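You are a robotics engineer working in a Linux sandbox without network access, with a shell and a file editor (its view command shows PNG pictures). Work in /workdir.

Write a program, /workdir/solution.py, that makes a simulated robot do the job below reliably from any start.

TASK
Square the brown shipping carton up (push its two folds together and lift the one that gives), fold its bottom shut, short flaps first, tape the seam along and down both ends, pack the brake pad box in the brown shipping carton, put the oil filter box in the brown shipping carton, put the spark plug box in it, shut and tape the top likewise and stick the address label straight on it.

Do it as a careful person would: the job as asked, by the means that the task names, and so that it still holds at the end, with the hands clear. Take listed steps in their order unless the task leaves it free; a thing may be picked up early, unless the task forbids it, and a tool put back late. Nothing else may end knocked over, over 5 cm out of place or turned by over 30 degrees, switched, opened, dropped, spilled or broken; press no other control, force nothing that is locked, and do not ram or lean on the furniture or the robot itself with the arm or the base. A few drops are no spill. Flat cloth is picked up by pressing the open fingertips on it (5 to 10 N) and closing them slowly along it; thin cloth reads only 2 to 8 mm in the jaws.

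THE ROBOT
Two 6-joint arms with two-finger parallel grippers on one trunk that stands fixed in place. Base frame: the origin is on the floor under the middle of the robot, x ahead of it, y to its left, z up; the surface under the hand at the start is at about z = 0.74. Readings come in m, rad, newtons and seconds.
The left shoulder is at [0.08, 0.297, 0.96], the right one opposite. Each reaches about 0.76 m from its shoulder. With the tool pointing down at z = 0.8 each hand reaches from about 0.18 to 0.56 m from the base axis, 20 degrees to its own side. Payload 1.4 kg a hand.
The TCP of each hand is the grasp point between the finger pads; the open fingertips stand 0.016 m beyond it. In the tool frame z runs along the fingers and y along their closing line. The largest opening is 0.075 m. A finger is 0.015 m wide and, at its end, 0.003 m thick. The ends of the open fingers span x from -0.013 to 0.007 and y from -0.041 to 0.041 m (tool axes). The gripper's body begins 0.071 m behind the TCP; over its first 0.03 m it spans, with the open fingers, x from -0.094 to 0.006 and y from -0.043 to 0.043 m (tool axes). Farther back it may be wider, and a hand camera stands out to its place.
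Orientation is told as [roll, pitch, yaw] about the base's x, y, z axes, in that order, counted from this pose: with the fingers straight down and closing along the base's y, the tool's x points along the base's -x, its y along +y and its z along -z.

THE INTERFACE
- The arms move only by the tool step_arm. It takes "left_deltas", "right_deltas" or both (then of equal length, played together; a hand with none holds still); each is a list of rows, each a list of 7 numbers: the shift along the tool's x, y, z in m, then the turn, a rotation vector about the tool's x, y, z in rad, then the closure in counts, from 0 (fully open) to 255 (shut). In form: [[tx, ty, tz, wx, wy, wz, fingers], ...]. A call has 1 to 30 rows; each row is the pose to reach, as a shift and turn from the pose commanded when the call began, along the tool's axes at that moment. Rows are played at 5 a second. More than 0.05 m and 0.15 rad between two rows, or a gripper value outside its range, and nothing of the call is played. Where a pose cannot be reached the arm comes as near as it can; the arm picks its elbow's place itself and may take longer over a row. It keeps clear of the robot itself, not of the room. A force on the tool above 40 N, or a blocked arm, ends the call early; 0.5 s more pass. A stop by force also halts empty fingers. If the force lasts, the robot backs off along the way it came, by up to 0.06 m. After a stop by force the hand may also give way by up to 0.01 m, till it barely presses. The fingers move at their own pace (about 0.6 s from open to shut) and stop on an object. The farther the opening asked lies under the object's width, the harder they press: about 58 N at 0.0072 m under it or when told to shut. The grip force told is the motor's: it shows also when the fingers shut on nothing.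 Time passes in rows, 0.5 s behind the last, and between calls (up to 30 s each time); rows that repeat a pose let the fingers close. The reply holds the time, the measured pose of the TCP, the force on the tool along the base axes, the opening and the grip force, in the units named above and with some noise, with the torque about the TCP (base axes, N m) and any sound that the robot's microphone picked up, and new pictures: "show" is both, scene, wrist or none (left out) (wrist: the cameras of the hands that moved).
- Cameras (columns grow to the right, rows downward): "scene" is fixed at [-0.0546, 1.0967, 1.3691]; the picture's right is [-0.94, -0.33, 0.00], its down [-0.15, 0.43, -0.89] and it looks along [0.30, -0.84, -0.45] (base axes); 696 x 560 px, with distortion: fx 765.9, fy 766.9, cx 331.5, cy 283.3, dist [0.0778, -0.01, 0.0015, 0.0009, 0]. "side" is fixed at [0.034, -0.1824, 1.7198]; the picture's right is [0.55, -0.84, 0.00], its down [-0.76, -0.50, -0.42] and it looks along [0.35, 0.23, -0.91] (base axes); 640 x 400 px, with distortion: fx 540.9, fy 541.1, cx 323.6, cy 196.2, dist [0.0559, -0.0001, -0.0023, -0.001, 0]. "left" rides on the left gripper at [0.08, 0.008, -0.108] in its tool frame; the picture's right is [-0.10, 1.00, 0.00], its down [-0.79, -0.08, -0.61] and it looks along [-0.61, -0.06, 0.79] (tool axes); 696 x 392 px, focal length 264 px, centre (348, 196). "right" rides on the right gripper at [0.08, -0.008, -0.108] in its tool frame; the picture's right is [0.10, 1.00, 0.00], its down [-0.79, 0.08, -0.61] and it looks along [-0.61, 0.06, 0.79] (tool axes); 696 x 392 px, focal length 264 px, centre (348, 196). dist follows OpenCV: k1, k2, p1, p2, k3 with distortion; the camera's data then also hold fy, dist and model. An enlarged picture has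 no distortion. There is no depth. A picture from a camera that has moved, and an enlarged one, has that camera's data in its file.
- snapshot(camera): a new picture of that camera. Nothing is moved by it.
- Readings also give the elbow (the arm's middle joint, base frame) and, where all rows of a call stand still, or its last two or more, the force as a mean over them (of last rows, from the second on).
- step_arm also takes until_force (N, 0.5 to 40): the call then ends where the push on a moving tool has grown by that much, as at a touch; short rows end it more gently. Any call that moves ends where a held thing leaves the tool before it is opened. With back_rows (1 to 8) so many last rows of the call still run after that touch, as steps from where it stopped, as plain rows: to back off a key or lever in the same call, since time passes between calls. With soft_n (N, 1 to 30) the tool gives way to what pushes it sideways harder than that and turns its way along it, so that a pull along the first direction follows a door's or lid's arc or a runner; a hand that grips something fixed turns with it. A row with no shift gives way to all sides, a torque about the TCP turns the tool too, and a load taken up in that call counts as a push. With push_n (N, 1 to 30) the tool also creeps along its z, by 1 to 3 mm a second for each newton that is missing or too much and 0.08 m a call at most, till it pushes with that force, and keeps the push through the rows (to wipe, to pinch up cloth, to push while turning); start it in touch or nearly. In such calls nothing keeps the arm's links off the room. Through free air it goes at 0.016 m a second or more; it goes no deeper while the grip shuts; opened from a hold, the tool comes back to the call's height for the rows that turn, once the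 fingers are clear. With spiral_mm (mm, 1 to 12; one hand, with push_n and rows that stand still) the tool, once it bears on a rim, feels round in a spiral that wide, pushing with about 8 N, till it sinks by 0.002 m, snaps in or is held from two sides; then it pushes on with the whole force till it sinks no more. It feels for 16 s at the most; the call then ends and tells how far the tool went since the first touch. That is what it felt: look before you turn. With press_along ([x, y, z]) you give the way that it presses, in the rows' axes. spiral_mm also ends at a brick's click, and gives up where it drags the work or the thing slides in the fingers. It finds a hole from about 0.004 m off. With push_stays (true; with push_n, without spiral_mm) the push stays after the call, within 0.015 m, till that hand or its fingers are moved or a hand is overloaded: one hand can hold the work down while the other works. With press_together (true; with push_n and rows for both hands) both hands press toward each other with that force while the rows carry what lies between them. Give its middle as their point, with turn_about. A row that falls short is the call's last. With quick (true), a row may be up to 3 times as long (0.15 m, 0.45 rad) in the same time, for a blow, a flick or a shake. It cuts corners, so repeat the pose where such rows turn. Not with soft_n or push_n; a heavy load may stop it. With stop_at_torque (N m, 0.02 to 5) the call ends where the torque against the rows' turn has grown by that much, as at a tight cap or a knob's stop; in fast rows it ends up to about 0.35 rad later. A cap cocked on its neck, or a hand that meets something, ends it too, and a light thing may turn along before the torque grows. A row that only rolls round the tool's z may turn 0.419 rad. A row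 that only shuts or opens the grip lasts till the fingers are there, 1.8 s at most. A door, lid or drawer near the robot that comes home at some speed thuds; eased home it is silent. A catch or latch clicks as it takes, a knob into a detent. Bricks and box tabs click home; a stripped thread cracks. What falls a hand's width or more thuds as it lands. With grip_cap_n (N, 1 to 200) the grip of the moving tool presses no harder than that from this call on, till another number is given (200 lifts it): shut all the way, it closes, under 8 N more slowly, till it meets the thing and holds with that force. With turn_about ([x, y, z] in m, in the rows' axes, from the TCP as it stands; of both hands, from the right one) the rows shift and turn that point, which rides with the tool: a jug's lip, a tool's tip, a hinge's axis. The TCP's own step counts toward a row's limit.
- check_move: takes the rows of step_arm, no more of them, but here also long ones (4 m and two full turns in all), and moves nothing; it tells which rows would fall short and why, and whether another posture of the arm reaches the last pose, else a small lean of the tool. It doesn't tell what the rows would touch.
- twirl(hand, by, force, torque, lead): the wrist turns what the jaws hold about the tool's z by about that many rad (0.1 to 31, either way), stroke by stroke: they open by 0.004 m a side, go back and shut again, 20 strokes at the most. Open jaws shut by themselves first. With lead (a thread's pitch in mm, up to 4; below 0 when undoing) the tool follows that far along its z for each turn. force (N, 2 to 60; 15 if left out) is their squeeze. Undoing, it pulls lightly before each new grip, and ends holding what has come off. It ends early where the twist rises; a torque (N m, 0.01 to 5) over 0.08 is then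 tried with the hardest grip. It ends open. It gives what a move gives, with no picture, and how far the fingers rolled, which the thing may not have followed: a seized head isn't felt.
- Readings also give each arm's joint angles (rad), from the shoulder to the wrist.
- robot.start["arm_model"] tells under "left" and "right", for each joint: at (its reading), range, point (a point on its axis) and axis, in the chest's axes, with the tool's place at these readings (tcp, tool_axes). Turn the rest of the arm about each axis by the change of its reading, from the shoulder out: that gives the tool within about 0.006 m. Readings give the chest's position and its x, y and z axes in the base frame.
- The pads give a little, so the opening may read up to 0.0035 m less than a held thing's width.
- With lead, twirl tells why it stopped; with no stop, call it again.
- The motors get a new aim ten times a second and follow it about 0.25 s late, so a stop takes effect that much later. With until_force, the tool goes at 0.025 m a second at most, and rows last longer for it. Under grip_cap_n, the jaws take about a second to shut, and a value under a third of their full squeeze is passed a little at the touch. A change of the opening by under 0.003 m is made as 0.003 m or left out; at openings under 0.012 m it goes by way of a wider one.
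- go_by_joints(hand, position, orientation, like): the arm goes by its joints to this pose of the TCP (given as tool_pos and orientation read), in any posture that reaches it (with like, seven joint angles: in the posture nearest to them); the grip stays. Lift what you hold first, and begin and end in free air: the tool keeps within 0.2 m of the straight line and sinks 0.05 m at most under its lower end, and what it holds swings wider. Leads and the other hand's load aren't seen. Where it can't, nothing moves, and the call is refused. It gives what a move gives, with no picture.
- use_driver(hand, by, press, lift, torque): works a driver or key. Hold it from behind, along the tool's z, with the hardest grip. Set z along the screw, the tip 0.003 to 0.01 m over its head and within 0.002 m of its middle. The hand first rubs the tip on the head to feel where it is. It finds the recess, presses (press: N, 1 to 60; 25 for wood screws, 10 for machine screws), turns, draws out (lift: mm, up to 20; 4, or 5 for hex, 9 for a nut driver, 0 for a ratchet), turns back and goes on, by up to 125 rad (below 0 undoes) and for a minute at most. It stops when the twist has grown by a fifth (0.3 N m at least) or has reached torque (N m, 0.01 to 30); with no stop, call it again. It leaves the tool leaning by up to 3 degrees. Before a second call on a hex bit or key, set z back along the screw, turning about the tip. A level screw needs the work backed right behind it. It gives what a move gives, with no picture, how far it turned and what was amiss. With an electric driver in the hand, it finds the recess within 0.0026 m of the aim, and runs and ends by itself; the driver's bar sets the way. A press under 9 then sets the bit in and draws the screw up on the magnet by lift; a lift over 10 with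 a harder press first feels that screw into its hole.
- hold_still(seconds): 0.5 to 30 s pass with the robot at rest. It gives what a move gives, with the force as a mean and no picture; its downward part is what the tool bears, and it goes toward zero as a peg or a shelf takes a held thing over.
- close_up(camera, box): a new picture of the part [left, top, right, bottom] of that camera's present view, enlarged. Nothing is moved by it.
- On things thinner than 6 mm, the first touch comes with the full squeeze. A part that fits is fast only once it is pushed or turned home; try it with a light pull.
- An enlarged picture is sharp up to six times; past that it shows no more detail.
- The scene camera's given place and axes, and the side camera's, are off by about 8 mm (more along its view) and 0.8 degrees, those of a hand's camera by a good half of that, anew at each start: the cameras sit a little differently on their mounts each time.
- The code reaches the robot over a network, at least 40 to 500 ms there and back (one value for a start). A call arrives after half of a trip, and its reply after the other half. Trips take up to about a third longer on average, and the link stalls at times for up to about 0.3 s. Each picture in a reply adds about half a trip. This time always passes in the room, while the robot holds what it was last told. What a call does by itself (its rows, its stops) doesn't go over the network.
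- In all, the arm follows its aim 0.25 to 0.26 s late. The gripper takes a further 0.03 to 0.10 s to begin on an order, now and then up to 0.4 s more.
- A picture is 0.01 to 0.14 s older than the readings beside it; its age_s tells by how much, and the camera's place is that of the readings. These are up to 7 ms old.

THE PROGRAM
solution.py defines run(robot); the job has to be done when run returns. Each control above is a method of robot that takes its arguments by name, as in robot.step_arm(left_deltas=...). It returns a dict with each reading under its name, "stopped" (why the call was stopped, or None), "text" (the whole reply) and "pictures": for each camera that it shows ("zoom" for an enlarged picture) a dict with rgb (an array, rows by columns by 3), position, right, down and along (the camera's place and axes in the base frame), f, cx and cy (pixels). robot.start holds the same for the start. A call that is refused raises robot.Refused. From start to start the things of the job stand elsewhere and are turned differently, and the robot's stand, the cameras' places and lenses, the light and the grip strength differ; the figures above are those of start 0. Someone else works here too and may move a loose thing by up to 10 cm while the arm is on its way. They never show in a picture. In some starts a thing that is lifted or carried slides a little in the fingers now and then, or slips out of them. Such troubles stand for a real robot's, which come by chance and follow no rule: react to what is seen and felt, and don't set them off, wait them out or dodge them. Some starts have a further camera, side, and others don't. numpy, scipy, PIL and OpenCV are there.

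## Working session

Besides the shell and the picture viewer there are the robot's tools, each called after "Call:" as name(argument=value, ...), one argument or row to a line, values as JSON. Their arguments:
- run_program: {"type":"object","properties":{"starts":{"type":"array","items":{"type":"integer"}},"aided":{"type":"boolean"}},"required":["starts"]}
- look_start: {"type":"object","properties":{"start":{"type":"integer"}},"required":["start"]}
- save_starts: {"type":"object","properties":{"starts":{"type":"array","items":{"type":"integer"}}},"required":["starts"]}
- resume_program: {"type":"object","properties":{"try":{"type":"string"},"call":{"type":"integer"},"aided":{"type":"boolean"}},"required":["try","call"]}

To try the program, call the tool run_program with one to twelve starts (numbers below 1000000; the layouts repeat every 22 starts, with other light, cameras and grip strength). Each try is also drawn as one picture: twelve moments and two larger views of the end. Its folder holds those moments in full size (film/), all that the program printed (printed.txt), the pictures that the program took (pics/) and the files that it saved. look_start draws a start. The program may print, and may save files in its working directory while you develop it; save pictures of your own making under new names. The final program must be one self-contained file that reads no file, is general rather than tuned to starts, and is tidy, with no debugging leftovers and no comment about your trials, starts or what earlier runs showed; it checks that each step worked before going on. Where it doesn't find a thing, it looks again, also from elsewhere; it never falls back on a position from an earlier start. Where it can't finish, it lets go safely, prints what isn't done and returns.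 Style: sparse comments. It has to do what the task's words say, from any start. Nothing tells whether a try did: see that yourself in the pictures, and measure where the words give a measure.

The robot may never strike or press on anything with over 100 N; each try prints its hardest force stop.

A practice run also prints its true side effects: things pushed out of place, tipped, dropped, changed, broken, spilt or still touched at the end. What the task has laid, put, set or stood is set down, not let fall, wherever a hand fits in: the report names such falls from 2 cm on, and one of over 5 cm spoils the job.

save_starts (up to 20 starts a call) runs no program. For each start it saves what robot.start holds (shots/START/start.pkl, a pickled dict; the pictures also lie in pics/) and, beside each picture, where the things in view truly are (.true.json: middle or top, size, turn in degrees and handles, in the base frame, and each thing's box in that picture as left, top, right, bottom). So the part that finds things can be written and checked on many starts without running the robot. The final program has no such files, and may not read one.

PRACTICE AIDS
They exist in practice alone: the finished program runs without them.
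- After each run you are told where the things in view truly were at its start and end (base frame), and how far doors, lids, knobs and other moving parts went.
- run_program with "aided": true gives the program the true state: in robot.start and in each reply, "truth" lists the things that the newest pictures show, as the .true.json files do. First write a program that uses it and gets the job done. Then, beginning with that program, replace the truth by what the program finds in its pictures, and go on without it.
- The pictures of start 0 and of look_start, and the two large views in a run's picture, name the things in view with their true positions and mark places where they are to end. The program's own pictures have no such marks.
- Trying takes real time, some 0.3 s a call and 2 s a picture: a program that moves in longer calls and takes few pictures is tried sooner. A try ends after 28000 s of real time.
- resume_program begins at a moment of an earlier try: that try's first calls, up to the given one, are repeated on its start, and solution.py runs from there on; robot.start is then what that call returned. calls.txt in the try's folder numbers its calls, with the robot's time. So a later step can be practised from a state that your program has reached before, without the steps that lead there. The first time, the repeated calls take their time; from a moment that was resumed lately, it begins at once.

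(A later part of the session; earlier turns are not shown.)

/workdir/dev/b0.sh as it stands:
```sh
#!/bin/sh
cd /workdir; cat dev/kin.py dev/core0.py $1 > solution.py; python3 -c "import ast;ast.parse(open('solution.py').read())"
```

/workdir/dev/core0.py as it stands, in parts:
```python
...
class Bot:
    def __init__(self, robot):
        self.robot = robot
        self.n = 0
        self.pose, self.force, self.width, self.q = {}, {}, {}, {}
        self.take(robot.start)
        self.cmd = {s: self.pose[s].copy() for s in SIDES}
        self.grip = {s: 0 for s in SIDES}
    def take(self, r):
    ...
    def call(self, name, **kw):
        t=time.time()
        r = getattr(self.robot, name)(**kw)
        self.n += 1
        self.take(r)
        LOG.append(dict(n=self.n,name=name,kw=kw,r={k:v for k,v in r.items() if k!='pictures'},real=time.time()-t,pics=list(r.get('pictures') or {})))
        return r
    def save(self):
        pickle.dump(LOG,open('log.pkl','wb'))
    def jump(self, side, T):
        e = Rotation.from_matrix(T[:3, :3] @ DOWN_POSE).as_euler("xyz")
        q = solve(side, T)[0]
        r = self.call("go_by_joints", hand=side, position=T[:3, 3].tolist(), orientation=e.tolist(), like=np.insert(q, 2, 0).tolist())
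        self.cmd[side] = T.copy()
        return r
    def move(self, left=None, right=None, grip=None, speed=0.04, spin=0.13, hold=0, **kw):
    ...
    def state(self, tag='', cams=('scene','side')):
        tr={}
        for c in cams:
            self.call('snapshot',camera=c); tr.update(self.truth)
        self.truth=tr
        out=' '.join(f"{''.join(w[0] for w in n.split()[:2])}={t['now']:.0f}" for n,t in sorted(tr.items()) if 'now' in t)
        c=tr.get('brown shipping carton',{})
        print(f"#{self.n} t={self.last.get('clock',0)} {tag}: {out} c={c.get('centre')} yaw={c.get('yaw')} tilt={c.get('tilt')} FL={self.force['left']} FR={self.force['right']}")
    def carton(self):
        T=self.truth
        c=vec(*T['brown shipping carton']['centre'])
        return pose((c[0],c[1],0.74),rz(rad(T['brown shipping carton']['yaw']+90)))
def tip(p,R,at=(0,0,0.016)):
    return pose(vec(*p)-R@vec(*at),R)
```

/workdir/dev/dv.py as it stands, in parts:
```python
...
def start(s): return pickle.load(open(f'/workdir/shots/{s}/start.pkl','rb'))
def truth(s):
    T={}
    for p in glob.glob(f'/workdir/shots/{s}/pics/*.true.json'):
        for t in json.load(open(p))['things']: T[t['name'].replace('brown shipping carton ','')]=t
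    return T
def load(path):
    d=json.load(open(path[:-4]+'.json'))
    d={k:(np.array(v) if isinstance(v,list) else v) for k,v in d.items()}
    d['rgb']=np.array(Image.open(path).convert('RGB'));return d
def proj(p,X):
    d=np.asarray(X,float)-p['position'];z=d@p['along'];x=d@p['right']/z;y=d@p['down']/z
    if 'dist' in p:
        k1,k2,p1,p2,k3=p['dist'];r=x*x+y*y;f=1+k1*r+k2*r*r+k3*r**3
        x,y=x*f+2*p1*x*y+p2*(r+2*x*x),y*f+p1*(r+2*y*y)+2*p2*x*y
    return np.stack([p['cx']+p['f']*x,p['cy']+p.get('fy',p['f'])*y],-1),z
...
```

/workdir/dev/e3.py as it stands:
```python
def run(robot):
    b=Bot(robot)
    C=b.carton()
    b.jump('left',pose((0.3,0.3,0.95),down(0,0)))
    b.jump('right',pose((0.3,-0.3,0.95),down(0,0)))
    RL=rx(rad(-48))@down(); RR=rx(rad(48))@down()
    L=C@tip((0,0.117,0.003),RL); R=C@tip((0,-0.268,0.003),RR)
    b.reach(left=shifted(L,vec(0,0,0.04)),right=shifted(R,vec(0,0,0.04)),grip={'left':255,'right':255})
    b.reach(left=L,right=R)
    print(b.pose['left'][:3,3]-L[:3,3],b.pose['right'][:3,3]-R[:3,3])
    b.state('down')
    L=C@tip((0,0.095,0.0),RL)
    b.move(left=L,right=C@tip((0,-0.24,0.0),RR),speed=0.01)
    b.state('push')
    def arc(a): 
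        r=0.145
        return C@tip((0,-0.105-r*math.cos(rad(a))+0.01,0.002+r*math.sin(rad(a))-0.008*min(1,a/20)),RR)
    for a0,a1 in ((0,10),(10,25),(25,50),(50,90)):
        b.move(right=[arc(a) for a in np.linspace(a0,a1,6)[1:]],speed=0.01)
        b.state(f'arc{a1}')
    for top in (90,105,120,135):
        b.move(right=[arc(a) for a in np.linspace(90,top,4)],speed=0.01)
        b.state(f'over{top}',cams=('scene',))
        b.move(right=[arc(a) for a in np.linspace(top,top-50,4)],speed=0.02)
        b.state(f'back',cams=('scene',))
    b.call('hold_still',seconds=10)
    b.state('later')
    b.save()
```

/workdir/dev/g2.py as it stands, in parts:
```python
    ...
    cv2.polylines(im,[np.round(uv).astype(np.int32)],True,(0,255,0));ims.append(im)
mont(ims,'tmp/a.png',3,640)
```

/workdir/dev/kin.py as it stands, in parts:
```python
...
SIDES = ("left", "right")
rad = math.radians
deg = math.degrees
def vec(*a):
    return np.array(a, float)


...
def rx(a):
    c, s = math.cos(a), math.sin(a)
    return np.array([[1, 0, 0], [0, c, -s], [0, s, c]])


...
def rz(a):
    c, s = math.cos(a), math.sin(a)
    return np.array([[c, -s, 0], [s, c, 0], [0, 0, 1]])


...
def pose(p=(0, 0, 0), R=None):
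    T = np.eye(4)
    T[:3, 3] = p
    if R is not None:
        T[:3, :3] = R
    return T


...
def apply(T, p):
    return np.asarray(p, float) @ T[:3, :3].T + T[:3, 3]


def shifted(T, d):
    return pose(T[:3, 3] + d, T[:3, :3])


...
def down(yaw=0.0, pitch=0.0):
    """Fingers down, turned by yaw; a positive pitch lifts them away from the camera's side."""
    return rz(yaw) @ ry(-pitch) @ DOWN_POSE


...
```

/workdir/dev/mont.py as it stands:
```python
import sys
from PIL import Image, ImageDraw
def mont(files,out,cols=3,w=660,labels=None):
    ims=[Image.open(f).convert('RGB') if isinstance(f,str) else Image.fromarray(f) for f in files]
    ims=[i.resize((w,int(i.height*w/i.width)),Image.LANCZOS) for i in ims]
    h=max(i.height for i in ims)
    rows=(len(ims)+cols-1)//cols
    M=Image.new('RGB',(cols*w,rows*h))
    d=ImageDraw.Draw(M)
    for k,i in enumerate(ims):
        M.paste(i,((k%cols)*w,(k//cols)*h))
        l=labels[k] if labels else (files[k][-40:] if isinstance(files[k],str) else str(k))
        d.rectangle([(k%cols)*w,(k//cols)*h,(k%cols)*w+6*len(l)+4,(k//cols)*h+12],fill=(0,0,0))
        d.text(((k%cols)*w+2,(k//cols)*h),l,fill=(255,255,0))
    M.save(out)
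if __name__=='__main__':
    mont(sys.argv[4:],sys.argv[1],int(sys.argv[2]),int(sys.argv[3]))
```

Call:
run_program(
  starts=[21],
  aided=true,
)

```text
start 21: the program ran to its end; ended at 66 s after 46 calls; force stops 1, the hardest at 40 N; side effects: none; picture: runs/006_start21/film.png
truly, at the start (base frame, m): brown shipping carton middle [0.347, 0.015, 0.742], turned -87.0 degrees; brake pad box middle [0.355, 0.221, 0.754], turned 178.0 degrees; brown shipping carton inside top [0.303, 0.013, 0.818], turned -87.0 degrees; oil filter box middle [0.392, 0.363, 0.761], turned -8.0 degrees; spark plug box middle [0.237, 0.334, 0.752], turned 96.0 degrees; address label middle [0.463, -0.334, 0.815], turned -87.0 degrees; brown shipping carton back bottom flap middle [0.267, -0.139, 0.751], turned to 0.0 degrees (shut 90.0, open 0.0); brown shipping carton front bottom flap middle [0.259, 0.01, 0.742], turned to 0.0 degrees (shut 90.0, open 0.0); brown shipping carton left bottom flap middle [0.261, 0.04, 0.748], turned to 0.0 degrees (shut 90.0, open 0.0); brown shipping carton left wall middle [0.346, 0.045, 0.748], turned to 2.0 degrees (shut 90.0, open 0.0); brown shipping carton back wall middle [0.356, -0.134, 0.751], turned to 178.0 degrees (shut 90.0, open 0.0); brown shipping carton left top flap middle [0.43, 0.05, 0.748], turned to 0.0 degrees (shut 90.0, open 0.0); brown shipping carton front top flap middle [0.436, 0.02, 0.742], turned to 0.0 degrees (shut 90.0, open 0.0); brown shipping carton back top flap middle [0.445, -0.129, 0.751], turned to 0.0 degrees (shut 90.0, open 0.0); label feeder middle [0.489, -0.332, 0.777], turned -87.0 degrees; leaflet middle [0.696, -0.06, 0.873], turned -87.0 degrees
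truly, at the end (base frame, m): brown shipping carton middle [0.347, 0.015, 0.742], turned -87.0 degrees; brake pad box middle [0.355, 0.22, 0.754], turned 178.0 degrees; brown shipping carton inside top [0.303, 0.013, 0.818], turned -87.0 degrees; oil filter box middle [0.392, 0.363, 0.761], turned -8.0 degrees; spark plug box middle [0.237, 0.334, 0.752], turned 96.0 degrees; address label middle [0.463, -0.334, 0.815], turned -87.0 degrees; brown shipping carton left wall middle [0.346, 0.045, 0.748], turned to 2.0 degrees (shut 90.0, open 0.0); brown shipping carton back wall middle [0.356, -0.134, 0.751], turned to 178.0 degrees (shut 90.0, open 0.0); brown shipping carton left top flap middle [0.43, 0.05, 0.748], turned to 0.0 degrees (shut 90.0, open 0.0); brown shipping carton left bottom flap middle [0.261, 0.04, 0.748], turned to 0.0 degrees (shut 90.0, open 0.0); brown shipping carton back bottom flap middle [0.267, -0.139, 0.751], turned to 0.0 degrees (shut 90.0, open 0.0); brown shipping carton back top flap middle [0.445, -0.129, 0.751], turned to 0.0 degrees (shut 90.0, open 0.0); brown shipping carton front top flap middle [0.436, 0.02, 0.742], turned to 0.0 degrees (shut 90.0, open 0.0); brown shipping carton front bottom flap middle [0.259, 0.01, 0.742], turned to 0.0 degrees (shut 90.0, open 0.0); label feeder middle [0.489, -0.332, 0.777], turned -87.0 degrees; leaflet middle [0.696, -0.06, 0.873], turned -87.0 degrees
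truly, parts that move: brown shipping carton back bottom flap turns from 90 (shut) to 0 (open) degrees: 0 at the start, 0 to 0 on the way, 0 at the end; brown shipping carton front bottom flap turns from 90 (shut) to 0 (open) degrees: 0 at the start, 0 to 0 on the way, 0 at the end; brown shipping carton left bottom flap turns from 90 (shut) to 0 (open) degrees: 0 at the start, 0 to 0 on the way, 0 at the end; brown shipping carton left wall turns from 90 (shut) to 0 (open) degrees: 2 at the start, 2 to 2 on the way, 2 at the end; brown shipping carton back wall turns from 90 (shut) to 0 (open) degrees: 178 at the start, 178 to 178 on the way, 178 at the end; brown shipping carton left top flap turns from 90 (shut) to 0 (open) degrees: 0 at the start, 0 to 0 on the way, 0 at the end; brown shipping carton front top flap turns from 90 (shut) to 0 (open) degrees: 0 at the start, 0 to 0 on the way, 0 at the end; brown shipping carton back top flap turns from 90 (shut) to 0 (open) degrees: 0 at the start, 0 to 0 on the way, 0 at the end
[ 0.0008  0.0011 -0.0008] [-0.0007  0.0031  0.0461]
#12 t=0 down: bb=0 bt=0 bw=178 fb=0 ft=0 lb=0 lt=0 lw=2 c=[0.347, 0.015, 0.742] yaw=-87.0 tilt=0 FL=[ 2.2  1.9 -2.2] FR=[-9.1 -3.9 26. ]
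#15 t=0 push: bb=0 bt=0 bw=178 fb=0 ft=0 lb=0 lt=0 lw=2 c=[0.347, 0.015, 0.742] yaw=-87.0 tilt=0 FL=[ 0.4 -1.3 -0.9] FR=[-0.5  0.4  2. ]
#18 t=0 arc10: bb=0 bt=0 bw=178 fb=0 ft=0 lb=0 lt=0 lw=2 c=[0.347, 0.015, 0.742] yaw=-87.0 tilt=0 FL=[-1.2 -1.6 -0.1] FR=[ -2.7 -13.6  17.6]
#21 t=0 arc25: bb=0 bt=0 bw=178 fb=0 ft=0 lb=0 lt=0 lw=2 c=[0.347, 0.015, 0.742] yaw=-87.0 tilt=0 FL=[ 0.  -1.6 -1. ] FR=[ 2.5 -3.2  1.9]
#24 t=0 arc50: bb=0 bt=0 bw=178 fb=0 ft=0 lb=0 lt=0 lw=2 c=[0.347, 0.015, 0.742] yaw=-87.0 tilt=0 FL=[-0.3 -1.7 -0.6] FR=[ 4.5 -1.6 -1.5]
#27 t=0 arc90: bb=0 bt=0 bw=178 fb=0 ft=0 lb=0 lt=0 lw=2 c=[0.347, 0.015, 0.742] yaw=-87.0 tilt=0 FL=[ 0.3 -0.3 -0.4] FR=[ 6.  -0.3 -1. ]
#29 t=0 over90: bb=0 bt=0 bw=178 fb=0 ft=0 lb=0 lt=0 lw=2 c=[0.347, 0.015, 0.742] yaw=-87.0 tilt=0 FL=[ 0.3 -0.7  0.3] FR=[ 4.7  0.1 -1.1]
#31 t=0 back: bb=0 bt=0 bw=178 fb=0 ft=0 lb=0 lt=0 lw=2 c=[0.347, 0.015, 0.742] yaw=-87.0 tilt=0 FL=[-0.2 -0.3 -0.6] FR=[-5.   2.1  1. ]
#33 t=0 over105: bb=0 bt=0 bw=178 fb=0 ft=0 lb=0 lt=0 lw=2 c=[0.347, 0.015, 0.742] yaw=-87.0 tilt=0 FL=[-0.5 -1.7 -0.2] FR=[ 1.4  0.2 -0.7]
#35 t=0 back: bb=0 bt=0 bw=178 fb=0 ft=0 lb=0 lt=0 lw=2 c=[0.347, 0.015, 0.742] yaw=-87.0 tilt=0 FL=[-0.2 -0.9 -0.1] FR=[-4.2  2.3 -0.1]
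#37 t=0 over120: bb=0 bt=0 bw=178 fb=0 ft=0 lb=0 lt=0 lw=2 c=[0.347, 0.015, 0.742] yaw=-87.0 tilt=0 FL=[-0.9 -0.4  0.4] FR=[-0.6 -1.   3.1]
#39 t=0 back: bb=0 bt=0 bw=178 fb=0 ft=0 lb=0 lt=0 lw=2 c=[0.347, 0.015, 0.742] yaw=-87.0 tilt=0 FL=[-0.7 -1.3 -0.8] FR=[-2.2  0.6 -0.6]
#41 t=0 over135: bb=0 bt=0 bw=178 fb=0 ft=0 lb=0 lt=0 lw=2 c=[0.347, 0.015, 0.742] yaw=-87.0 tilt=0 FL=[-0.3 -1.2 -0.8] FR=[-4.5 -2.9  1.6]
#43 t=0 back: bb=0 bt=0 bw=178 fb=0 ft=0 lb=0 lt=0 lw=2 c=[0.347, 0.015, 0.742] yaw=-87.0 tilt=0 FL=[ 0.6 -1.  -0.2] FR=[ 2.4  1.2 -2.6]
#46 t=0 later: bb=0 bt=0 bw=178 fb=0 ft=0 lb=0 lt=0 lw=2 c=[0.347, 0.015, 0.742] yaw=-87.0 tilt=0 FL=[-0.4 -1.   0.2] FR=[ 2.7  1.2 -1.6]
```

View /workdir/runs/006_start21/film.png

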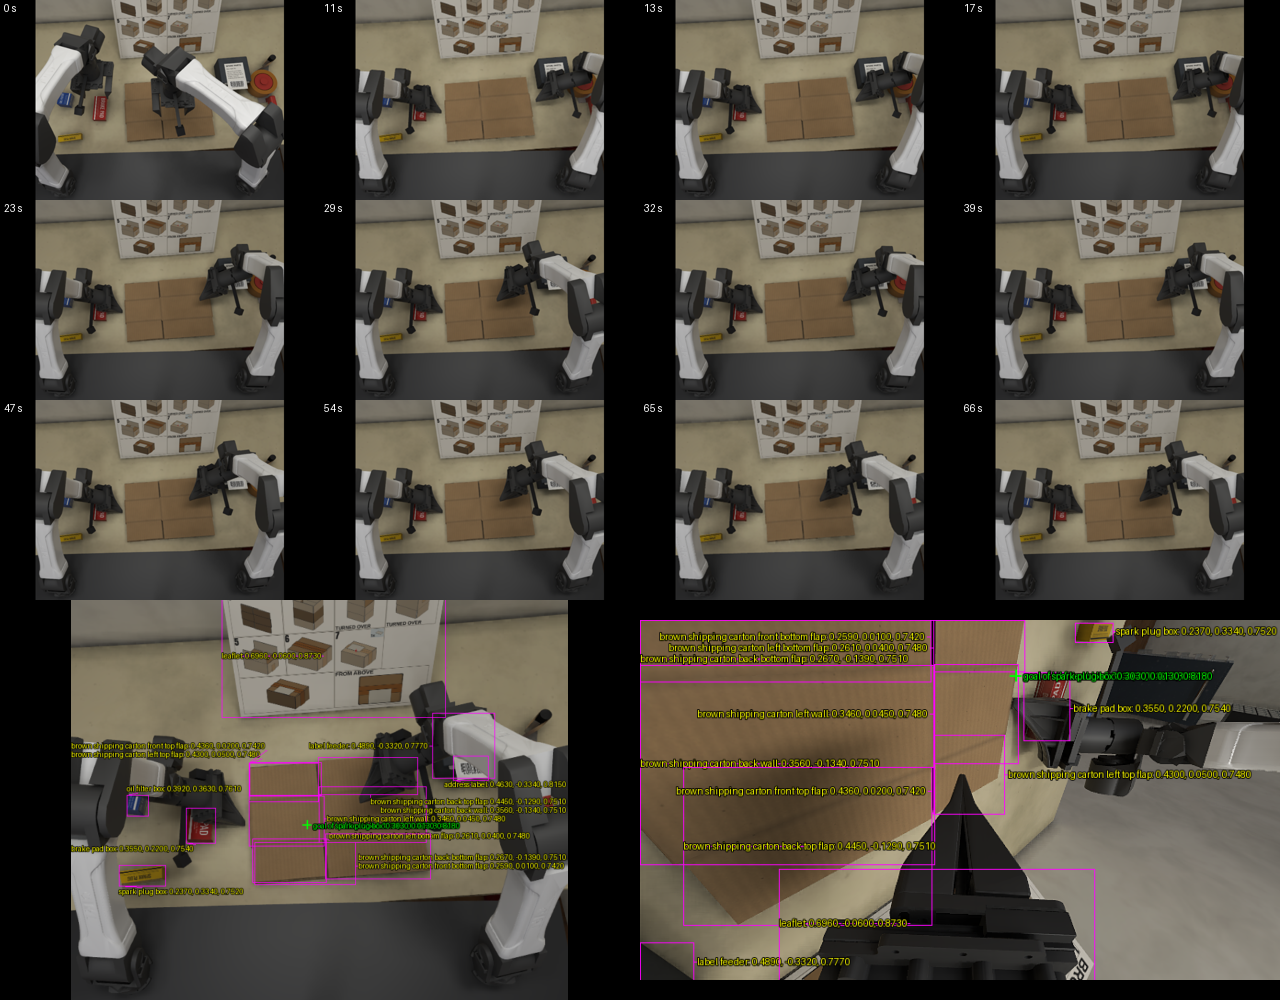

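```bash
cd /workdir; python3 - <<'E'
s=open('dev/e3.py').read()
s=s.replace("RL=rx(rad(-48))@down(); RR=rx(rad(48))@down()","RL=rx(rad(-40))@down(0,rad(20)); RR=rx(rad(38))@down(0,rad(35))")
s=s.replace("R=C@tip((0,-0.268,0.003),RR)","R=C@tip((-0.01,-0.268,0.002),RR)").replace("tip((0,-0.24,0.0),RR)","tip((-0.01,-0.24,0.0),RR)").replace("return C@tip((0,-0.105","return C@tip((-0.01,-0.105")
s=s.replace("tip((0,0.117,0.003),RL)","tip((-0.01,0.122,0.0),RL)").replace("tip((0,0.095,0.0),RL)","tip((-0.01,0.09,-0.002),RL)")
open('dev/e3.py','w').write(s)
E
dev/b0.sh dev/e3.py
```

```text
(no output)
```

Call:
run_program(
  starts=[21],
  aided=true,
)

```text
start 21: the program ran to its end; ended at 66 s after 46 calls; force stops 2, the hardest at 49 N; side effects: order right is still touched; order left is still touched; picture: runs/007_start21/film.png
truly, at the start (base frame, m): brown shipping carton middle [0.347, 0.015, 0.742], turned -87.0 degrees; brake pad box middle [0.355, 0.221, 0.754], turned 178.0 degrees; brown shipping carton inside top [0.303, 0.013, 0.818], turned -87.0 degrees; oil filter box middle [0.392, 0.363, 0.761], turned -8.0 degrees; spark plug box middle [0.237, 0.334, 0.752], turned 96.0 degrees; address label middle [0.463, -0.334, 0.815], turned -87.0 degrees; brown shipping carton back bottom flap middle [0.267, -0.139, 0.751], turned to 0.0 degrees (shut 90.0, open 0.0); brown shipping carton front bottom flap middle [0.259, 0.01, 0.742], turned to 0.0 degrees (shut 90.0, open 0.0); brown shipping carton left bottom flap middle [0.261, 0.04, 0.748], turned to 0.0 degrees (shut 90.0, open 0.0); brown shipping carton left wall middle [0.346, 0.045, 0.748], turned to 2.0 degrees (shut 90.0, open 0.0); brown shipping carton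 back wall middle [0.356, -0.134, 0.751], turned to 178.0 degrees (shut 90.0, open 0.0); brown shipping carton left top flap middle [0.43, 0.05, 0.748], turned to 0.0 degrees (shut 90.0, open 0.0); brown shipping carton front top flap middle [0.436, 0.02, 0.742], turned to 0.0 degrees (shut 90.0, open 0.0); brown shipping carton back top flap middle [0.445, -0.129, 0.751], turned to 0.0 degrees (shut 90.0, open 0.0); label feeder middle [0.489, -0.332, 0.777], turned -87.0 degrees; leaflet middle [0.696, -0.06, 0.873], turned -87.0 degrees
truly, at the end (base frame, m): brown shipping carton middle [0.365, 0.044, 0.751], turned -86.0 degrees; brake pad box middle [0.355, 0.221, 0.754], turned 178.0 degrees; brown shipping carton inside top [0.322, 0.034, 0.828], turned -86.0 degrees; oil filter box middle [0.392, 0.363, 0.761], turned -8.0 degrees; spark plug box middle [0.237, 0.334, 0.752], turned 96.0 degrees; address label middle [0.463, -0.334, 0.815], turned -87.0 degrees; brown shipping carton right wall middle [0.375, -0.08, 0.816], turned to 81.3 degrees (shut 90.0, open 0.0); brown shipping carton right bottom flap middle [0.29, -0.086, 0.816], turned to -0.1 degrees (shut 90.0, open 0.0); brown shipping carton left wall middle [0.359, 0.132, 0.836], turned to 81.3 degrees (shut 90.0, open 0.0); brown shipping carton left bottom flap middle [0.275, 0.125, 0.836], turned to 0.9 degrees (shut 90.0, open 0.0); brown shipping carton front bottom flap middle [0.277, 0.037, 0.752], turned to 1.1 degrees (shut 90.0, open 0.0); brown shipping carton back wall middle [0.368, 0.008, 0.901], turned to 98.7 degrees (shut 90.0, open 0.0); brown shipping carton back bottom flap middle [0.28, 0.002, 0.901], turned to 0.1 degrees (shut 90.0, open 0.0); brown shipping carton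 right top flap middle [0.459, -0.074, 0.816], turned to -0.1 degrees (shut 90.0, open 0.0); brown shipping carton left top flap middle [0.444, 0.138, 0.835], turned to 0.0 degrees (shut 90.0, open 0.0); brown shipping carton front top flap middle [0.454, 0.05, 0.751], turned to 0.5 degrees (shut 90.0, open 0.0)
truly, parts that move: brown shipping carton back bottom flap turns from 90 (shut) to 0 (open) degrees: 0 at the start, 0 to 0.1 on the way, 0.1 at the end; brown shipping carton front bottom flap turns from 90 (shut) to 0 (open) degrees: 0 at the start, 0 to 1.2 on the way, 1.1 at the end; brown shipping carton left bottom flap turns from 90 (shut) to 0 (open) degrees: 0 at the start, 0 to 0.9 on the way, 0.9 at the end; brown shipping carton left wall turns from 90 (shut) to 0 (open) degrees: 2 at the start, 2 to 135 on the way, 81.3 at the end; brown shipping carton back wall turns from 90 (shut) to 0 (open) degrees: 178 at the start, 45 to 178 on the way, 98.7 at the end; brown shipping carton left top flap turns from 90 (shut) to 0 (open) degrees: 0 at the start, 0 to 0 on the way, 0 at the end; brown shipping carton front top flap turns from 90 (shut) to 0 (open) degrees: 0 at the start, 0 to 0.5 on the way, 0.5 at the end; brown shipping carton back top flap turns from 90 (shut) to 0 (open) degrees: 0 at the start, 0 to 0 on the way, 0 at the end
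[-0.0066  0.001   0.0027] [-0.0064  0.0039  0.0041]
#12 t=0 down: bb=0 bt=0 bw=178 fb=0 ft=0 lb=0 lt=0 lw=2 c=[0.348, 0.028, 0.742] yaw=-87.0 tilt=0 FL=[-5.9  7.6 12.3] FR=[-8.9 -2.5 14. ]
#15 t=0 push: bb=0 bt=0 bw=178 fb=-0 ft=-0 lb=0 lt=0 lw=2 c=[0.348, 0.021, 0.742] yaw=-87.0 tilt=0 FL=[0.3 0.  1.2] FR=[-1.1  1.1  1.7]
#18 t=0 arc10: bb=0 bt=0 bw=178 fb=0 ft=0 lb=0 lt=0 lw=2 c=[0.349, 0.031, 0.743] yaw=-87.0 tilt=1 FL=[-1.5  0.2  1.4] FR=[ 0.3 -2.3 -4.6]
#21 t=0 arc25: bb=0 bt=0 bw=178 fb=0 ft=0 lb=0 lt=0 lw=2 c=[0.351, 0.033, 0.752] yaw=-86.0 tilt=6 FL=[-0.5 -0.6  1.9] FR=[ 2.1 -4.  -3.7]
#24 t=0 arc50: bb=0 bt=0 bw=178 fb=0 ft=0 lb=0 lt=0 lw=2 c=[0.355, 0.039, 0.766] yaw=-84.0 tilt=13 FL=[-0.4  4.   5.1] FR=[ 1.5 -9.8 -2.1]
#27 t=0 arc90: bb=0 bw=178 fb=0 ft=-0 lb=0 lt=0 lw=2 rb=-0 rt=-0 rw=2 c=[0.377, 0.059, 0.79] yaw=-71.0 tilt=27 FL=[-0.5  6.3  4.2] FR=[  6.3 -20.2   7.4]
#29 t=0 over90: bb=0 bw=178 fb=0 ft=-0 lb=0 lt=0 lw=2 rb=-0 rt=-0 rw=2 c=[0.377, 0.059, 0.79] yaw=-71.0 tilt=27 FL=[-0.1  6.6  3.3] FR=[  5.7 -19.5   7.8]
#31 t=0 back: bb=0 bt=0 bw=178 fb=0 ft=0 lb=0 lt=0 lw=2 c=[0.355, 0.04, 0.764] yaw=-85.0 tilt=11 FL=[-0.7  5.4  3.7] FR=[-0.1 -3.8  4.1]
#33 t=0 over105: bb=0 bw=82 fb=1 ft=0 lb=-0 lt=0 lw=98 rb=-0 rt=-0 rw=98 c=[0.353, 0.036, 0.744] yaw=-87.0 tilt=1 FL=[-0.7  5.3  5.6] FR=[-2.9 -5.6  1.9]
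#35 t=0 back: bb=0 bw=130 fb=1 ft=0 lb=-0 lt=0 lw=50 rb=-0 rt=-0 rw=50 c=[0.356, 0.036, 0.742] yaw=-85.0 tilt=0 FL=[-1.   4.8  3.9] FR=[ 0.  -0.4  2.7]
#37 t=0 over120: bb=0 bw=67 fb=1 ft=0 lb=-0 lt=0 lw=113 rb=-0 rt=-0 rw=113 c=[0.364, 0.032, 0.745] yaw=-83.0 tilt=2 FL=[-0.2  7.9  3. ] FR=[ -6.1 -13.6  10.6]
#39 t=0 back: bb=0 bw=117 fb=1 ft=0 lb=-0 lt=0 lw=63 rb=-0 rt=-0 rw=63 c=[0.361, 0.038, 0.742] yaw=-84.0 tilt=0 FL=[-0.2  6.6  5. ] FR=[ 4.1  2.  -2.3]
#41 t=0 over135: bb=0 bw=45 fb=1 ft=0 lb=1 lt=0 lw=135 rb=-0 rt=-0 rw=135 c=[0.375, 0.036, 0.761] yaw=-85.0 tilt=11 FL=[ 0.5 12.2  2.4] FR=[ -3.3 -14.1  10.4]
#43 t=0 back: bb=0 bw=99 fb=1 ft=0 lb=1 lt=0 lw=81 rb=-0 rt=-0 rw=81 c=[0.366, 0.044, 0.751] yaw=-86.0 tilt=5 FL=[-0.8  0.9  2.5] FR=[ 4.4  2.5 -1.1]
#46 t=0 later: bb=0 bw=99 fb=1 ft=0 lb=1 lt=0 lw=81 rb=-0 rt=-0 rw=81 c=[0.365, 0.044, 0.751] yaw=-86.0 tilt=5 FL=[-0.3  0.3  3.5] FR=[ 3.1  1.6 -0.2]
```

View /workdir/runs/007_start21/film.png

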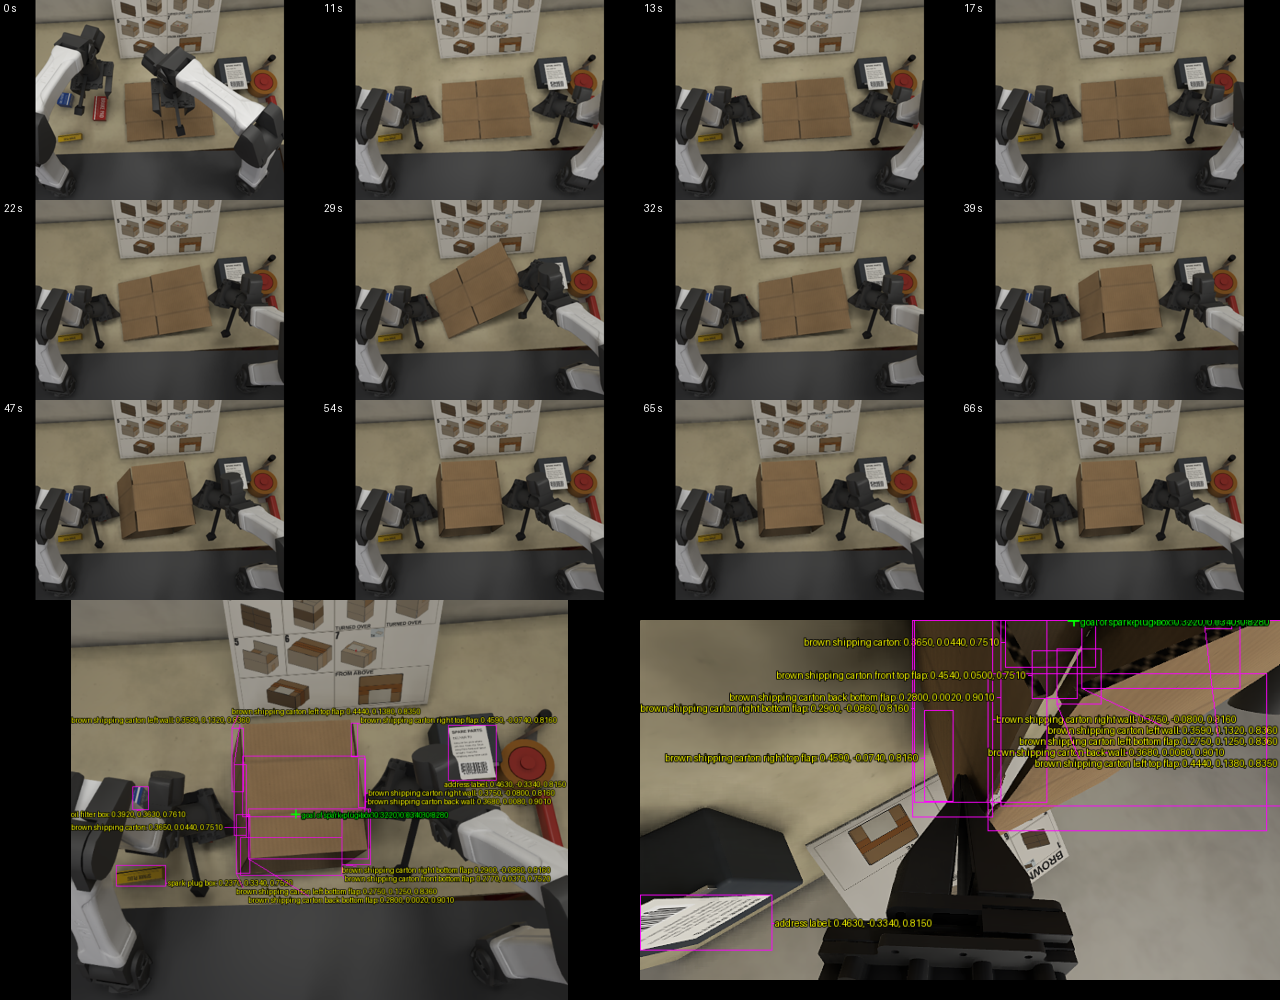

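```bash
cd /workdir; cat > dev/lg.py <<'E'
from dv import *
L=pickle.load(open(sys.argv[1]+'/log.pkl','rb'))
a=int(sys.argv[2]) if len(sys.argv)>2 else 0; z=int(sys.argv[3]) if len(sys.argv)>3 else 9999
for l in L:
    if not a<=l['n']<=z or l['name'] in('snapshot','close_up'): continue
    r=l['r']
    print(l['n'],l['name'],r['clock'],*[f"{s[0]}:{r[s+'_tool_pos']} {np.round(np.degrees(r[s+'_orientation'])).astype(int)} F{r[s+'_wrist_force']} w{r[s+'_grip_width']}" for s in SIDES if s+'_deltas' in l['kw'] or l['kw'].get('hand')==s],(r['stopped'] or '')[:150], *[x[:170] for x in r['text'].split('\n') if 'reach' in x or 'sound' in x or 'hear' in x])
E
python3 dev/lg.py runs/007_start21 0 20
```

```text
1 go_by_joints 1.0 l:[0.2991, 0.2999, 0.951] [0 1 2] F[3.5, 0.4, 1.7] w0.0749 
2 go_by_joints 2.5 r:[0.2985, -0.2986, 0.9502] [-1  1 -2] F[5.1, 0.0, 0.4] w0.0749 
3 step_arm 4.7 l:[0.3158, 0.1501, 0.7833] [-40 -13  16] F[0.5, 0.5, 2.7] w0.0 r:[0.3326, -0.2596, 0.783] [ 43 -25 -20] F[-0.9, 0.6, 3.1] w0.0 
4 step_arm 5.8 l:[0.3286, 0.1459, 0.793] [-42 -16  16] F[-0.7, 0.2, -3.8] w0.0 r:[0.3479, -0.2619, 0.7958] [ 43 -28 -20] F[0.9, 1.6, -2.8] w0.0 
5 step_arm 6.9 l:[0.3244, 0.146, 0.7908] [-42 -15  16] F[3.1, 1.2, -1.5] w0.0 r:[0.3362, -0.2608, 0.7886] [ 43 -26 -20] F[-0.3, 1.1, 3.1] w0.0 
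6 step_arm 8.0 r:[0.344, -0.2626, 0.7929] [ 43 -27 -20] F[-0.6, 0.7, -2.5] w0.0 
7 step_arm 9.3 l:[0.317, 0.147, 0.7553] [-42 -13  16] F[0.5, 1.1, -3.1] w0.0 r:[0.3355, -0.2566, 0.7586] [ 45 -24 -21] F[1.0, 0.2, -2.4] w0.0 stopped in row 3 (right hand): the force on the tool passed its limit at 49 N (the readings are from after the stop); the commanded pose is now the me
8 step_arm 10.4 l:[0.318, 0.1467, 0.7543] [-41 -13  16] F[-6.1, 5.7, 10.5] w0.0 r:[0.3357, -0.2577, 0.7562] [ 45 -25 -21] F[-4.9, -4.8, 14.5] w0.0 
9 step_arm 11.4 l:[0.318, 0.1467, 0.7542] [-41 -14  16] F[-4.1, 7.5, 13.0] w0.0 r:[0.3359, -0.2578, 0.7564] [ 45 -25 -21] F[-8.8, -3.1, 14.8] w0.0 
10 step_arm 12.5 l:[0.3181, 0.1467, 0.7542] [-41 -14  16] F[-5.9, 7.6, 12.3] w0.0 r:[0.3359, -0.2578, 0.7564] [ 45 -25 -21] F[-8.9, -2.5, 14.0] w0.0 
13 step_arm 14.4 l:[0.3216, 0.1419, 0.758] [-42 -14  17] F[0.3, 0.0, 1.2] w0.0 r:[0.3384, -0.2554, 0.7585] [ 45 -25 -22] F[-1.1, 1.1, 1.7] w0.0 stopped in row 4 (left hand): the force on the tool passed its limit at 40 N (the readings are from after the stop); the commanded pose is now the mea
16 step_arm 17.0 r:[0.3417, -0.2366, 0.7665] [ 43 -27 -20] F[0.3, -2.3, -4.6] w0.0 
19 step_arm 19.1 r:[0.3478, -0.2315, 0.7993] [ 42 -29 -20] F[2.1, -4.0, -3.7] w0.0 
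```

```bash
cd /workdir
python3 - <<'E'
s=open('dev/core0.py').read()
s=s.replace("self.grip = {s: 0 for s in SIDES}","self.grip = {s: 0 if self.width[s]>0.07 else 255 for s in SIDES}")
s=s.replace("t={self.last.get('clock',0)} ","")
open('dev/core0.py','w').write(s)
E
cat > dev/e4.py <<'E'
def run(robot):
    b=Bot(robot)
    b.move(left=shifted(b.cmd['left'],vec(-0.01,0.03,0.01)),speed=0.01)
    b.state('left off')
    b.move(left=shifted(b.cmd['left'],vec(-0.03,0.05,0.1)),right=shifted(b.cmd['right'],vec(-0.03,-0.1,0.03)),speed=0.01)
    b.state('free')
    b.call('hold_still',seconds=20)
    b.state('20s')
    b.jump('left',pose((0.27,0.28,0.92),down(0,0.3)))
    b.jump('right',pose((0.27,-0.28,0.92),down(0,0.3)))
    b.state('clear')
    C=b.carton()
    RL=rx(rad(-10))@down(rad(-15),rad(0))
    # pin on top of the wall's lower right corner is not possible: press on the back wall above the right wall instead
    for c in ('scene','side'): b.call('close_up',camera=c,box={'scene':[200,150,520,410],'side':[200,100,520,300]}[c])
    b.save()
E
dev/b0.sh dev/e4.py
```

```text
(no output)
```

Call:
resume_program(
  try="runs/007_start21",
  call=44,
  aided=true,
)

```text
start 21: the program ran to its end; ended at 94 s after 15 calls; force stops 2, the hardest at 49 N; side effects: none; picture: runs/008_start21/film.png
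truly, at the start (base frame, m): brown shipping carton middle [0.347, 0.015, 0.742], turned -87.0 degrees; brake pad box middle [0.355, 0.221, 0.754], turned 178.0 degrees; brown shipping carton inside top [0.303, 0.013, 0.818], turned -87.0 degrees; oil filter box middle [0.392, 0.363, 0.761], turned -8.0 degrees; spark plug box middle [0.237, 0.334, 0.752], turned 96.0 degrees; address label middle [0.463, -0.334, 0.815], turned -87.0 degrees; brown shipping carton back bottom flap middle [0.267, -0.139, 0.751], turned to 0.0 degrees (shut 90.0, open 0.0); brown shipping carton front bottom flap middle [0.259, 0.01, 0.742], turned to 0.0 degrees (shut 90.0, open 0.0); brown shipping carton left bottom flap middle [0.261, 0.04, 0.748], turned to 0.0 degrees (shut 90.0, open 0.0); brown shipping carton left wall middle [0.346, 0.045, 0.748], turned to 2.0 degrees (shut 90.0, open 0.0); brown shipping carton back wall middle [0.356, -0.134, 0.751], turned to 178.0 degrees (shut 90.0, open 0.0); brown shipping carton left top flap middle [0.43, 0.05, 0.748], turned to 0.0 degrees (shut 90.0, open 0.0); brown shipping carton front top flap middle [0.436, 0.02, 0.742], turned to 0.0 degrees (shut 90.0, open 0.0); brown shipping carton back top flap middle [0.445, -0.129, 0.751], turned to 0.0 degrees (shut 90.0, open 0.0); label feeder middle [0.489, -0.332, 0.777], turned -87.0 degrees; leaflet middle [0.696, -0.06, 0.873], turned -87.0 degrees
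truly, at the end (base frame, m): brown shipping carton middle [0.364, 0.044, 0.742], turned -85.0 degrees; brake pad box middle [0.355, 0.221, 0.754], turned 178.0 degrees; brown shipping carton inside top [0.32, 0.04, 0.818], turned -85.0 degrees; oil filter box middle [0.392, 0.363, 0.761], turned -8.0 degrees; spark plug box middle [0.237, 0.334, 0.752], turned 96.0 degrees; address label middle [0.463, -0.334, 0.815], turned -87.0 degrees; brown shipping carton left bottom flap middle [0.272, 0.127, 0.817], turned to 0.9 degrees (shut 90.0, open 0.0); brown shipping carton left wall middle [0.356, 0.135, 0.817], turned to 77.9 degrees (shut 90.0, open 0.0); brown shipping carton right bottom flap middle [0.29, -0.085, 0.816], turned to -0.1 degrees (shut 90.0, open 0.0); brown shipping carton left top flap middle [0.441, 0.142, 0.817], turned to 0.0 degrees (shut 90.0, open 0.0); brown shipping carton right wall middle [0.374, -0.078, 0.817], turned to 77.9 degrees (shut 90.0, open 0.0); label feeder middle [0.489, -0.332, 0.777], turned -87.0 degrees; brown shipping carton back bottom flap middle [0.278, 0.005, 0.892], turned to 0.1 degrees (shut 90.0, open 0.0); red tape gun middle [0.408, -0.462, 0.769], turned 3.0 degrees; brown shipping carton back wall middle [0.367, 0.013, 0.892], turned to 102.1 degrees (shut 90.0, open 0.0); brown shipping carton right top flap middle [0.459, -0.071, 0.816], turned to -0.1 degrees (shut 90.0, open 0.0)
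truly, parts that move: brown shipping carton back bottom flap turns from 90 (shut) to 0 (open) degrees: 0 at the start, 0 to 0.1 on the way, 0.1 at the end; brown shipping carton front bottom flap turns from 90 (shut) to 0 (open) degrees: 0 at the start, 0 to 1.2 on the way, 1.1 at the end; brown shipping carton left bottom flap turns from 90 (shut) to 0 (open) degrees: 0 at the start, 0 to 0.9 on the way, 0.9 at the end; brown shipping carton left wall turns from 90 (shut) to 0 (open) degrees: 2 at the start, 2 to 135 on the way, 77.9 at the end; brown shipping carton back wall turns from 90 (shut) to 0 (open) degrees: 178 at the start, 45 to 178 on the way, 102.1 at the end; brown shipping carton left top flap turns from 90 (shut) to 0 (open) degrees: 0 at the start, 0 to 0 on the way, 0 at the end; brown shipping carton front top flap turns from 90 (shut) to 0 (open) degrees: 0 at the start, 0 to 0.5 on the way, 0.5 at the end; brown shipping carton back top flap turns from 90 (shut) to 0 (open) degrees: 0 at the start, 0 to 0 on the way, 0 at the end
#3 left off: bb=0 bt=0 bw=102 fb=1 lb=1 lt=0 lw=78 rb=-0 rt=-0 rw=78 c=[0.364, 0.044, 0.742] yaw=-85.0 tilt=0 FL=[ 2.3 -0.6 -4.4] FR=[ 3.5  2.9 -1.5]
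#6 free: bb=0 bt=0 bw=102 fb=1 lb=1 lt=0 lw=78 rb=-0 rt=-0 rw=78 c=[0.364, 0.044, 0.742] yaw=-85.0 tilt=0 FL=[ 3.1 -1.9 -2.9] FR=[ 3.2  1.8 -0.6]
#9 20s: bb=0 bt=0 bw=102 fb=1 lb=1 lt=0 lw=78 rb=-0 rt=-0 rw=78 c=[0.364, 0.044, 0.742] yaw=-85.0 tilt=0 FL=[ 2.8 -1.6 -3.5] FR=[ 3.6  2.  -1.4]
#13 clear: bb=0 bw=102 lb=1 lt=0 lw=78 rb=-0 rt=-0 rw=78 c=[0.364, 0.044, 0.742] yaw=-85.0 tilt=0 FL=[-0.5  0.3 -1. ] FR=[-0.6  0.7 -1.1]
```

```bash
cd /workdir
cat > dev/e5.py <<'E'
def run(robot):
    b=Bot(robot)
    b.jump('right',pose((0.25,-0.05,1.0),down(0.5,0)))
    b.state()
    g=b.truth['red tape gun']; c=vec(*g['centre']);print(g)
    def zoom(cam,pt,size):
        p=robot.start['pictures'][cam]
        d=pt-p['position'];z=d@p['along'];u=p['cx']+p['f']*(d@p['right'])/z;v=p['cy']+p['f']*(d@p['down'])/z
        w=size*p['f']/z
        h=w*p['rgb'].shape[0]/p['rgb'].shape[1]
        try: b.call('close_up',camera=cam,box=[int(max(0,u-w)),int(max(0,v-h)),int(min(p['rgb'].shape[1],u+w)),int(min(p['rgb'].shape[0],v+h))])
        except robot.Refused as e: print(e)
    for cam in ['scene','side']:
        zoom(cam,c,0.23)
        zoom(cam,c+vec(0.11,0,0),0.08)
    b.save()
E
dev/b0.sh dev/e5.py
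```

```text
(no output)
```

Call:
run_program(
  starts=[5],
  aided=true,
)

```text
start 5: the program crashed; ended at 2 s after 3 calls; force stops 0; side effects: none; picture: runs/009_start5/film.png
truly, at the start (base frame, m): brown shipping carton middle [0.378, 0.035, 0.742], turned -83.0 degrees; brake pad box middle [0.407, 0.219, 0.754], turned 141.0 degrees; brown shipping carton inside top [0.334, 0.029, 0.818], turned -83.0 degrees; oil filter box middle [0.606, 0.286, 0.761], turned 99.0 degrees; spark plug box middle [0.267, 0.338, 0.752], turned 69.0 degrees; address label middle [0.509, -0.316, 0.815], turned -98.0 degrees; brown shipping carton back bottom flap middle [0.309, -0.125, 0.751], turned to 0.0 degrees (shut 90.0, open 0.0); brown shipping carton front bottom flap middle [0.29, 0.023, 0.742], turned to 0.0 degrees (shut 90.0, open 0.0); brown shipping carton left bottom flap middle [0.29, 0.054, 0.748], turned to 0.0 degrees (shut 90.0, open 0.0); brown shipping carton left wall middle [0.374, 0.065, 0.748], turned to 2.0 degrees (shut 90.0, open 0.0); brown shipping carton back wall middle [0.397, -0.114, 0.751], turned to 178.0 degrees (shut 90.0, open 0.0); brown shipping carton left top flap middle [0.458, 0.076, 0.748], turned to 0.0 degrees (shut 90.0, open 0.0); brown shipping carton front top flap middle [0.466, 0.046, 0.742], turned to 0.0 degrees (shut 90.0, open 0.0); brown shipping carton back top flap middle [0.485, -0.102, 0.751], turned to 0.0 degrees (shut 90.0, open 0.0); leaflet middle [0.653, -0.007, 0.873], turned -87.0 degrees; label feeder middle [0.534, -0.319, 0.777], turned -98.0 degrees
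truly, at the end (base frame, m): brown shipping carton middle [0.378, 0.035, 0.742], turned -83.0 degrees; brake pad box middle [0.407, 0.219, 0.754], turned 141.0 degrees; brown shipping carton inside top [0.334, 0.029, 0.818], turned -83.0 degrees; oil filter box middle [0.606, 0.286, 0.761], turned 99.0 degrees; spark plug box middle [0.267, 0.338, 0.752], turned 69.0 degrees; address label middle [0.509, -0.316, 0.815], turned -98.0 degrees; brown shipping carton back bottom flap middle [0.309, -0.125, 0.751], turned to 0.0 degrees (shut 90.0, open 0.0); brown shipping carton front bottom flap middle [0.29, 0.023, 0.742], turned to 0.0 degrees (shut 90.0, open 0.0); brown shipping carton left bottom flap middle [0.29, 0.054, 0.748], turned to 0.0 degrees (shut 90.0, open 0.0); brown shipping carton left wall middle [0.374, 0.065, 0.748], turned to 2.0 degrees (shut 90.0, open 0.0); brown shipping carton back wall middle [0.397, -0.114, 0.751], turned to 178.0 degrees (shut 90.0, open 0.0); brown shipping carton left top flap middle [0.458, 0.076, 0.748], turned to 0.0 degrees (shut 90.0, open 0.0); brown shipping carton front top flap middle [0.466, 0.046, 0.742], turned to 0.0 degrees (shut 90.0, open 0.0); brown shipping carton back top flap middle [0.485, -0.102, 0.751], turned to 0.0 degrees (shut 90.0, open 0.0); leaflet middle [0.653, -0.007, 0.873], turned -87.0 degrees
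truly, parts that move: brown shipping carton back bottom flap turns from 90 (shut) to 0 (open) degrees: 0 at the start, 0 to 0 on the way, 0 at the end; brown shipping carton front bottom flap turns from 90 (shut) to 0 (open) degrees: 0 at the start, 0 to 0 on the way, 0 at the end; brown shipping carton left bottom flap turns from 90 (shut) to 0 (open) degrees: 0 at the start, 0 to 0 on the way, 0 at the end; brown shipping carton left wall turns from 90 (shut) to 0 (open) degrees: 2 at the start, 2 to 2 on the way, 2 at the end; brown shipping carton back wall turns from 90 (shut) to 0 (open) degrees: 178 at the start, 178 to 178 on the way, 178 at the end; brown shipping carton left top flap turns from 90 (shut) to 0 (open) degrees: 0 at the start, 0 to 0 on the way, 0 at the end; brown shipping carton front top flap turns from 90 (shut) to 0 (open) degrees: 0 at the start, 0 to 0 on the way, 0 at the end; brown shipping carton back top flap turns from 90 (shut) to 0 (open) degrees: 0 at the start, 0 to 0 on the way, 0 at the end
#3 : bb=0 bt=0 bw=178 fb=0 ft=0 lb=0 lt=0 lw=2 c=[0.378, 0.035, 0.742] yaw=-83.0 tilt=0 FL=[-0.6 -0.4 -0.7] FR=[ 0.2 -1.1  2.5]
Traceback (most recent call last):
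  File "solution.py", line 244, in run
    g=b.truth['red tape gun']; c=vec(*g['centre']);print(g)
      ~~~~~~~^^^^^^^^^^^^^^^^
KeyError: 'red tape gun'
```

```bash
cd /workdir; cat > dev/g3.py <<'E'
from dv import *
def view(p,G,z,x=(-0.09,0.28),y=(-0.07,0.11),res=0.0004):
    X,Y=np.meshgrid(np.arange(x[0],x[1],res),np.arange(y[1],y[0],-res))
    uv,d=proj(p,apply(G,np.stack([X,Y,np.full_like(X,z)],-1)));uv[d<0.02]=-5
    im=cv2.remap(p['rgb'],uv[...,0].astype('f4'),uv[...,1].astype('f4'),cv2.INTER_CUBIC)
    for a in np.arange(-0.08,0.28,0.02):
        u=int(round((a-x[0])/res));im[::4,u]=(0,255,255);cv2.putText(im,f'{a*100:.0f}',(u,12),0,0.4,(0,0,255))
    for a in np.arange(-0.06,0.11,0.02):
        v=int(round((y[1]-a)/res));im[v,::4]=(0,255,255);cv2.putText(im,f'{a*100:.0f}',(0,v),0,0.4,(0,0,255))
    return im
if __name__=='__main__':
    ims=[]
    g=truth(9)['red tape gun'];G=pose((*g['handles'][0][:2],0.74),rz(rad(g['yaw'])))
    p=start(9)['pictures']['scene']
    ims+=[view(p,G,0.055),view(p,G,0.0)]
    p=load('runs/003_start1/pics/009_zoom.png');G=pose((0.38,-0.565,0.74),rz(rad(3)))
    ims+=[view(p,G,0.055),view(p,G,0.002)]
    mont(ims,'tmp/a.png',2,925)
E
python3 dev/g3.py
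```

```text
(no output)
```

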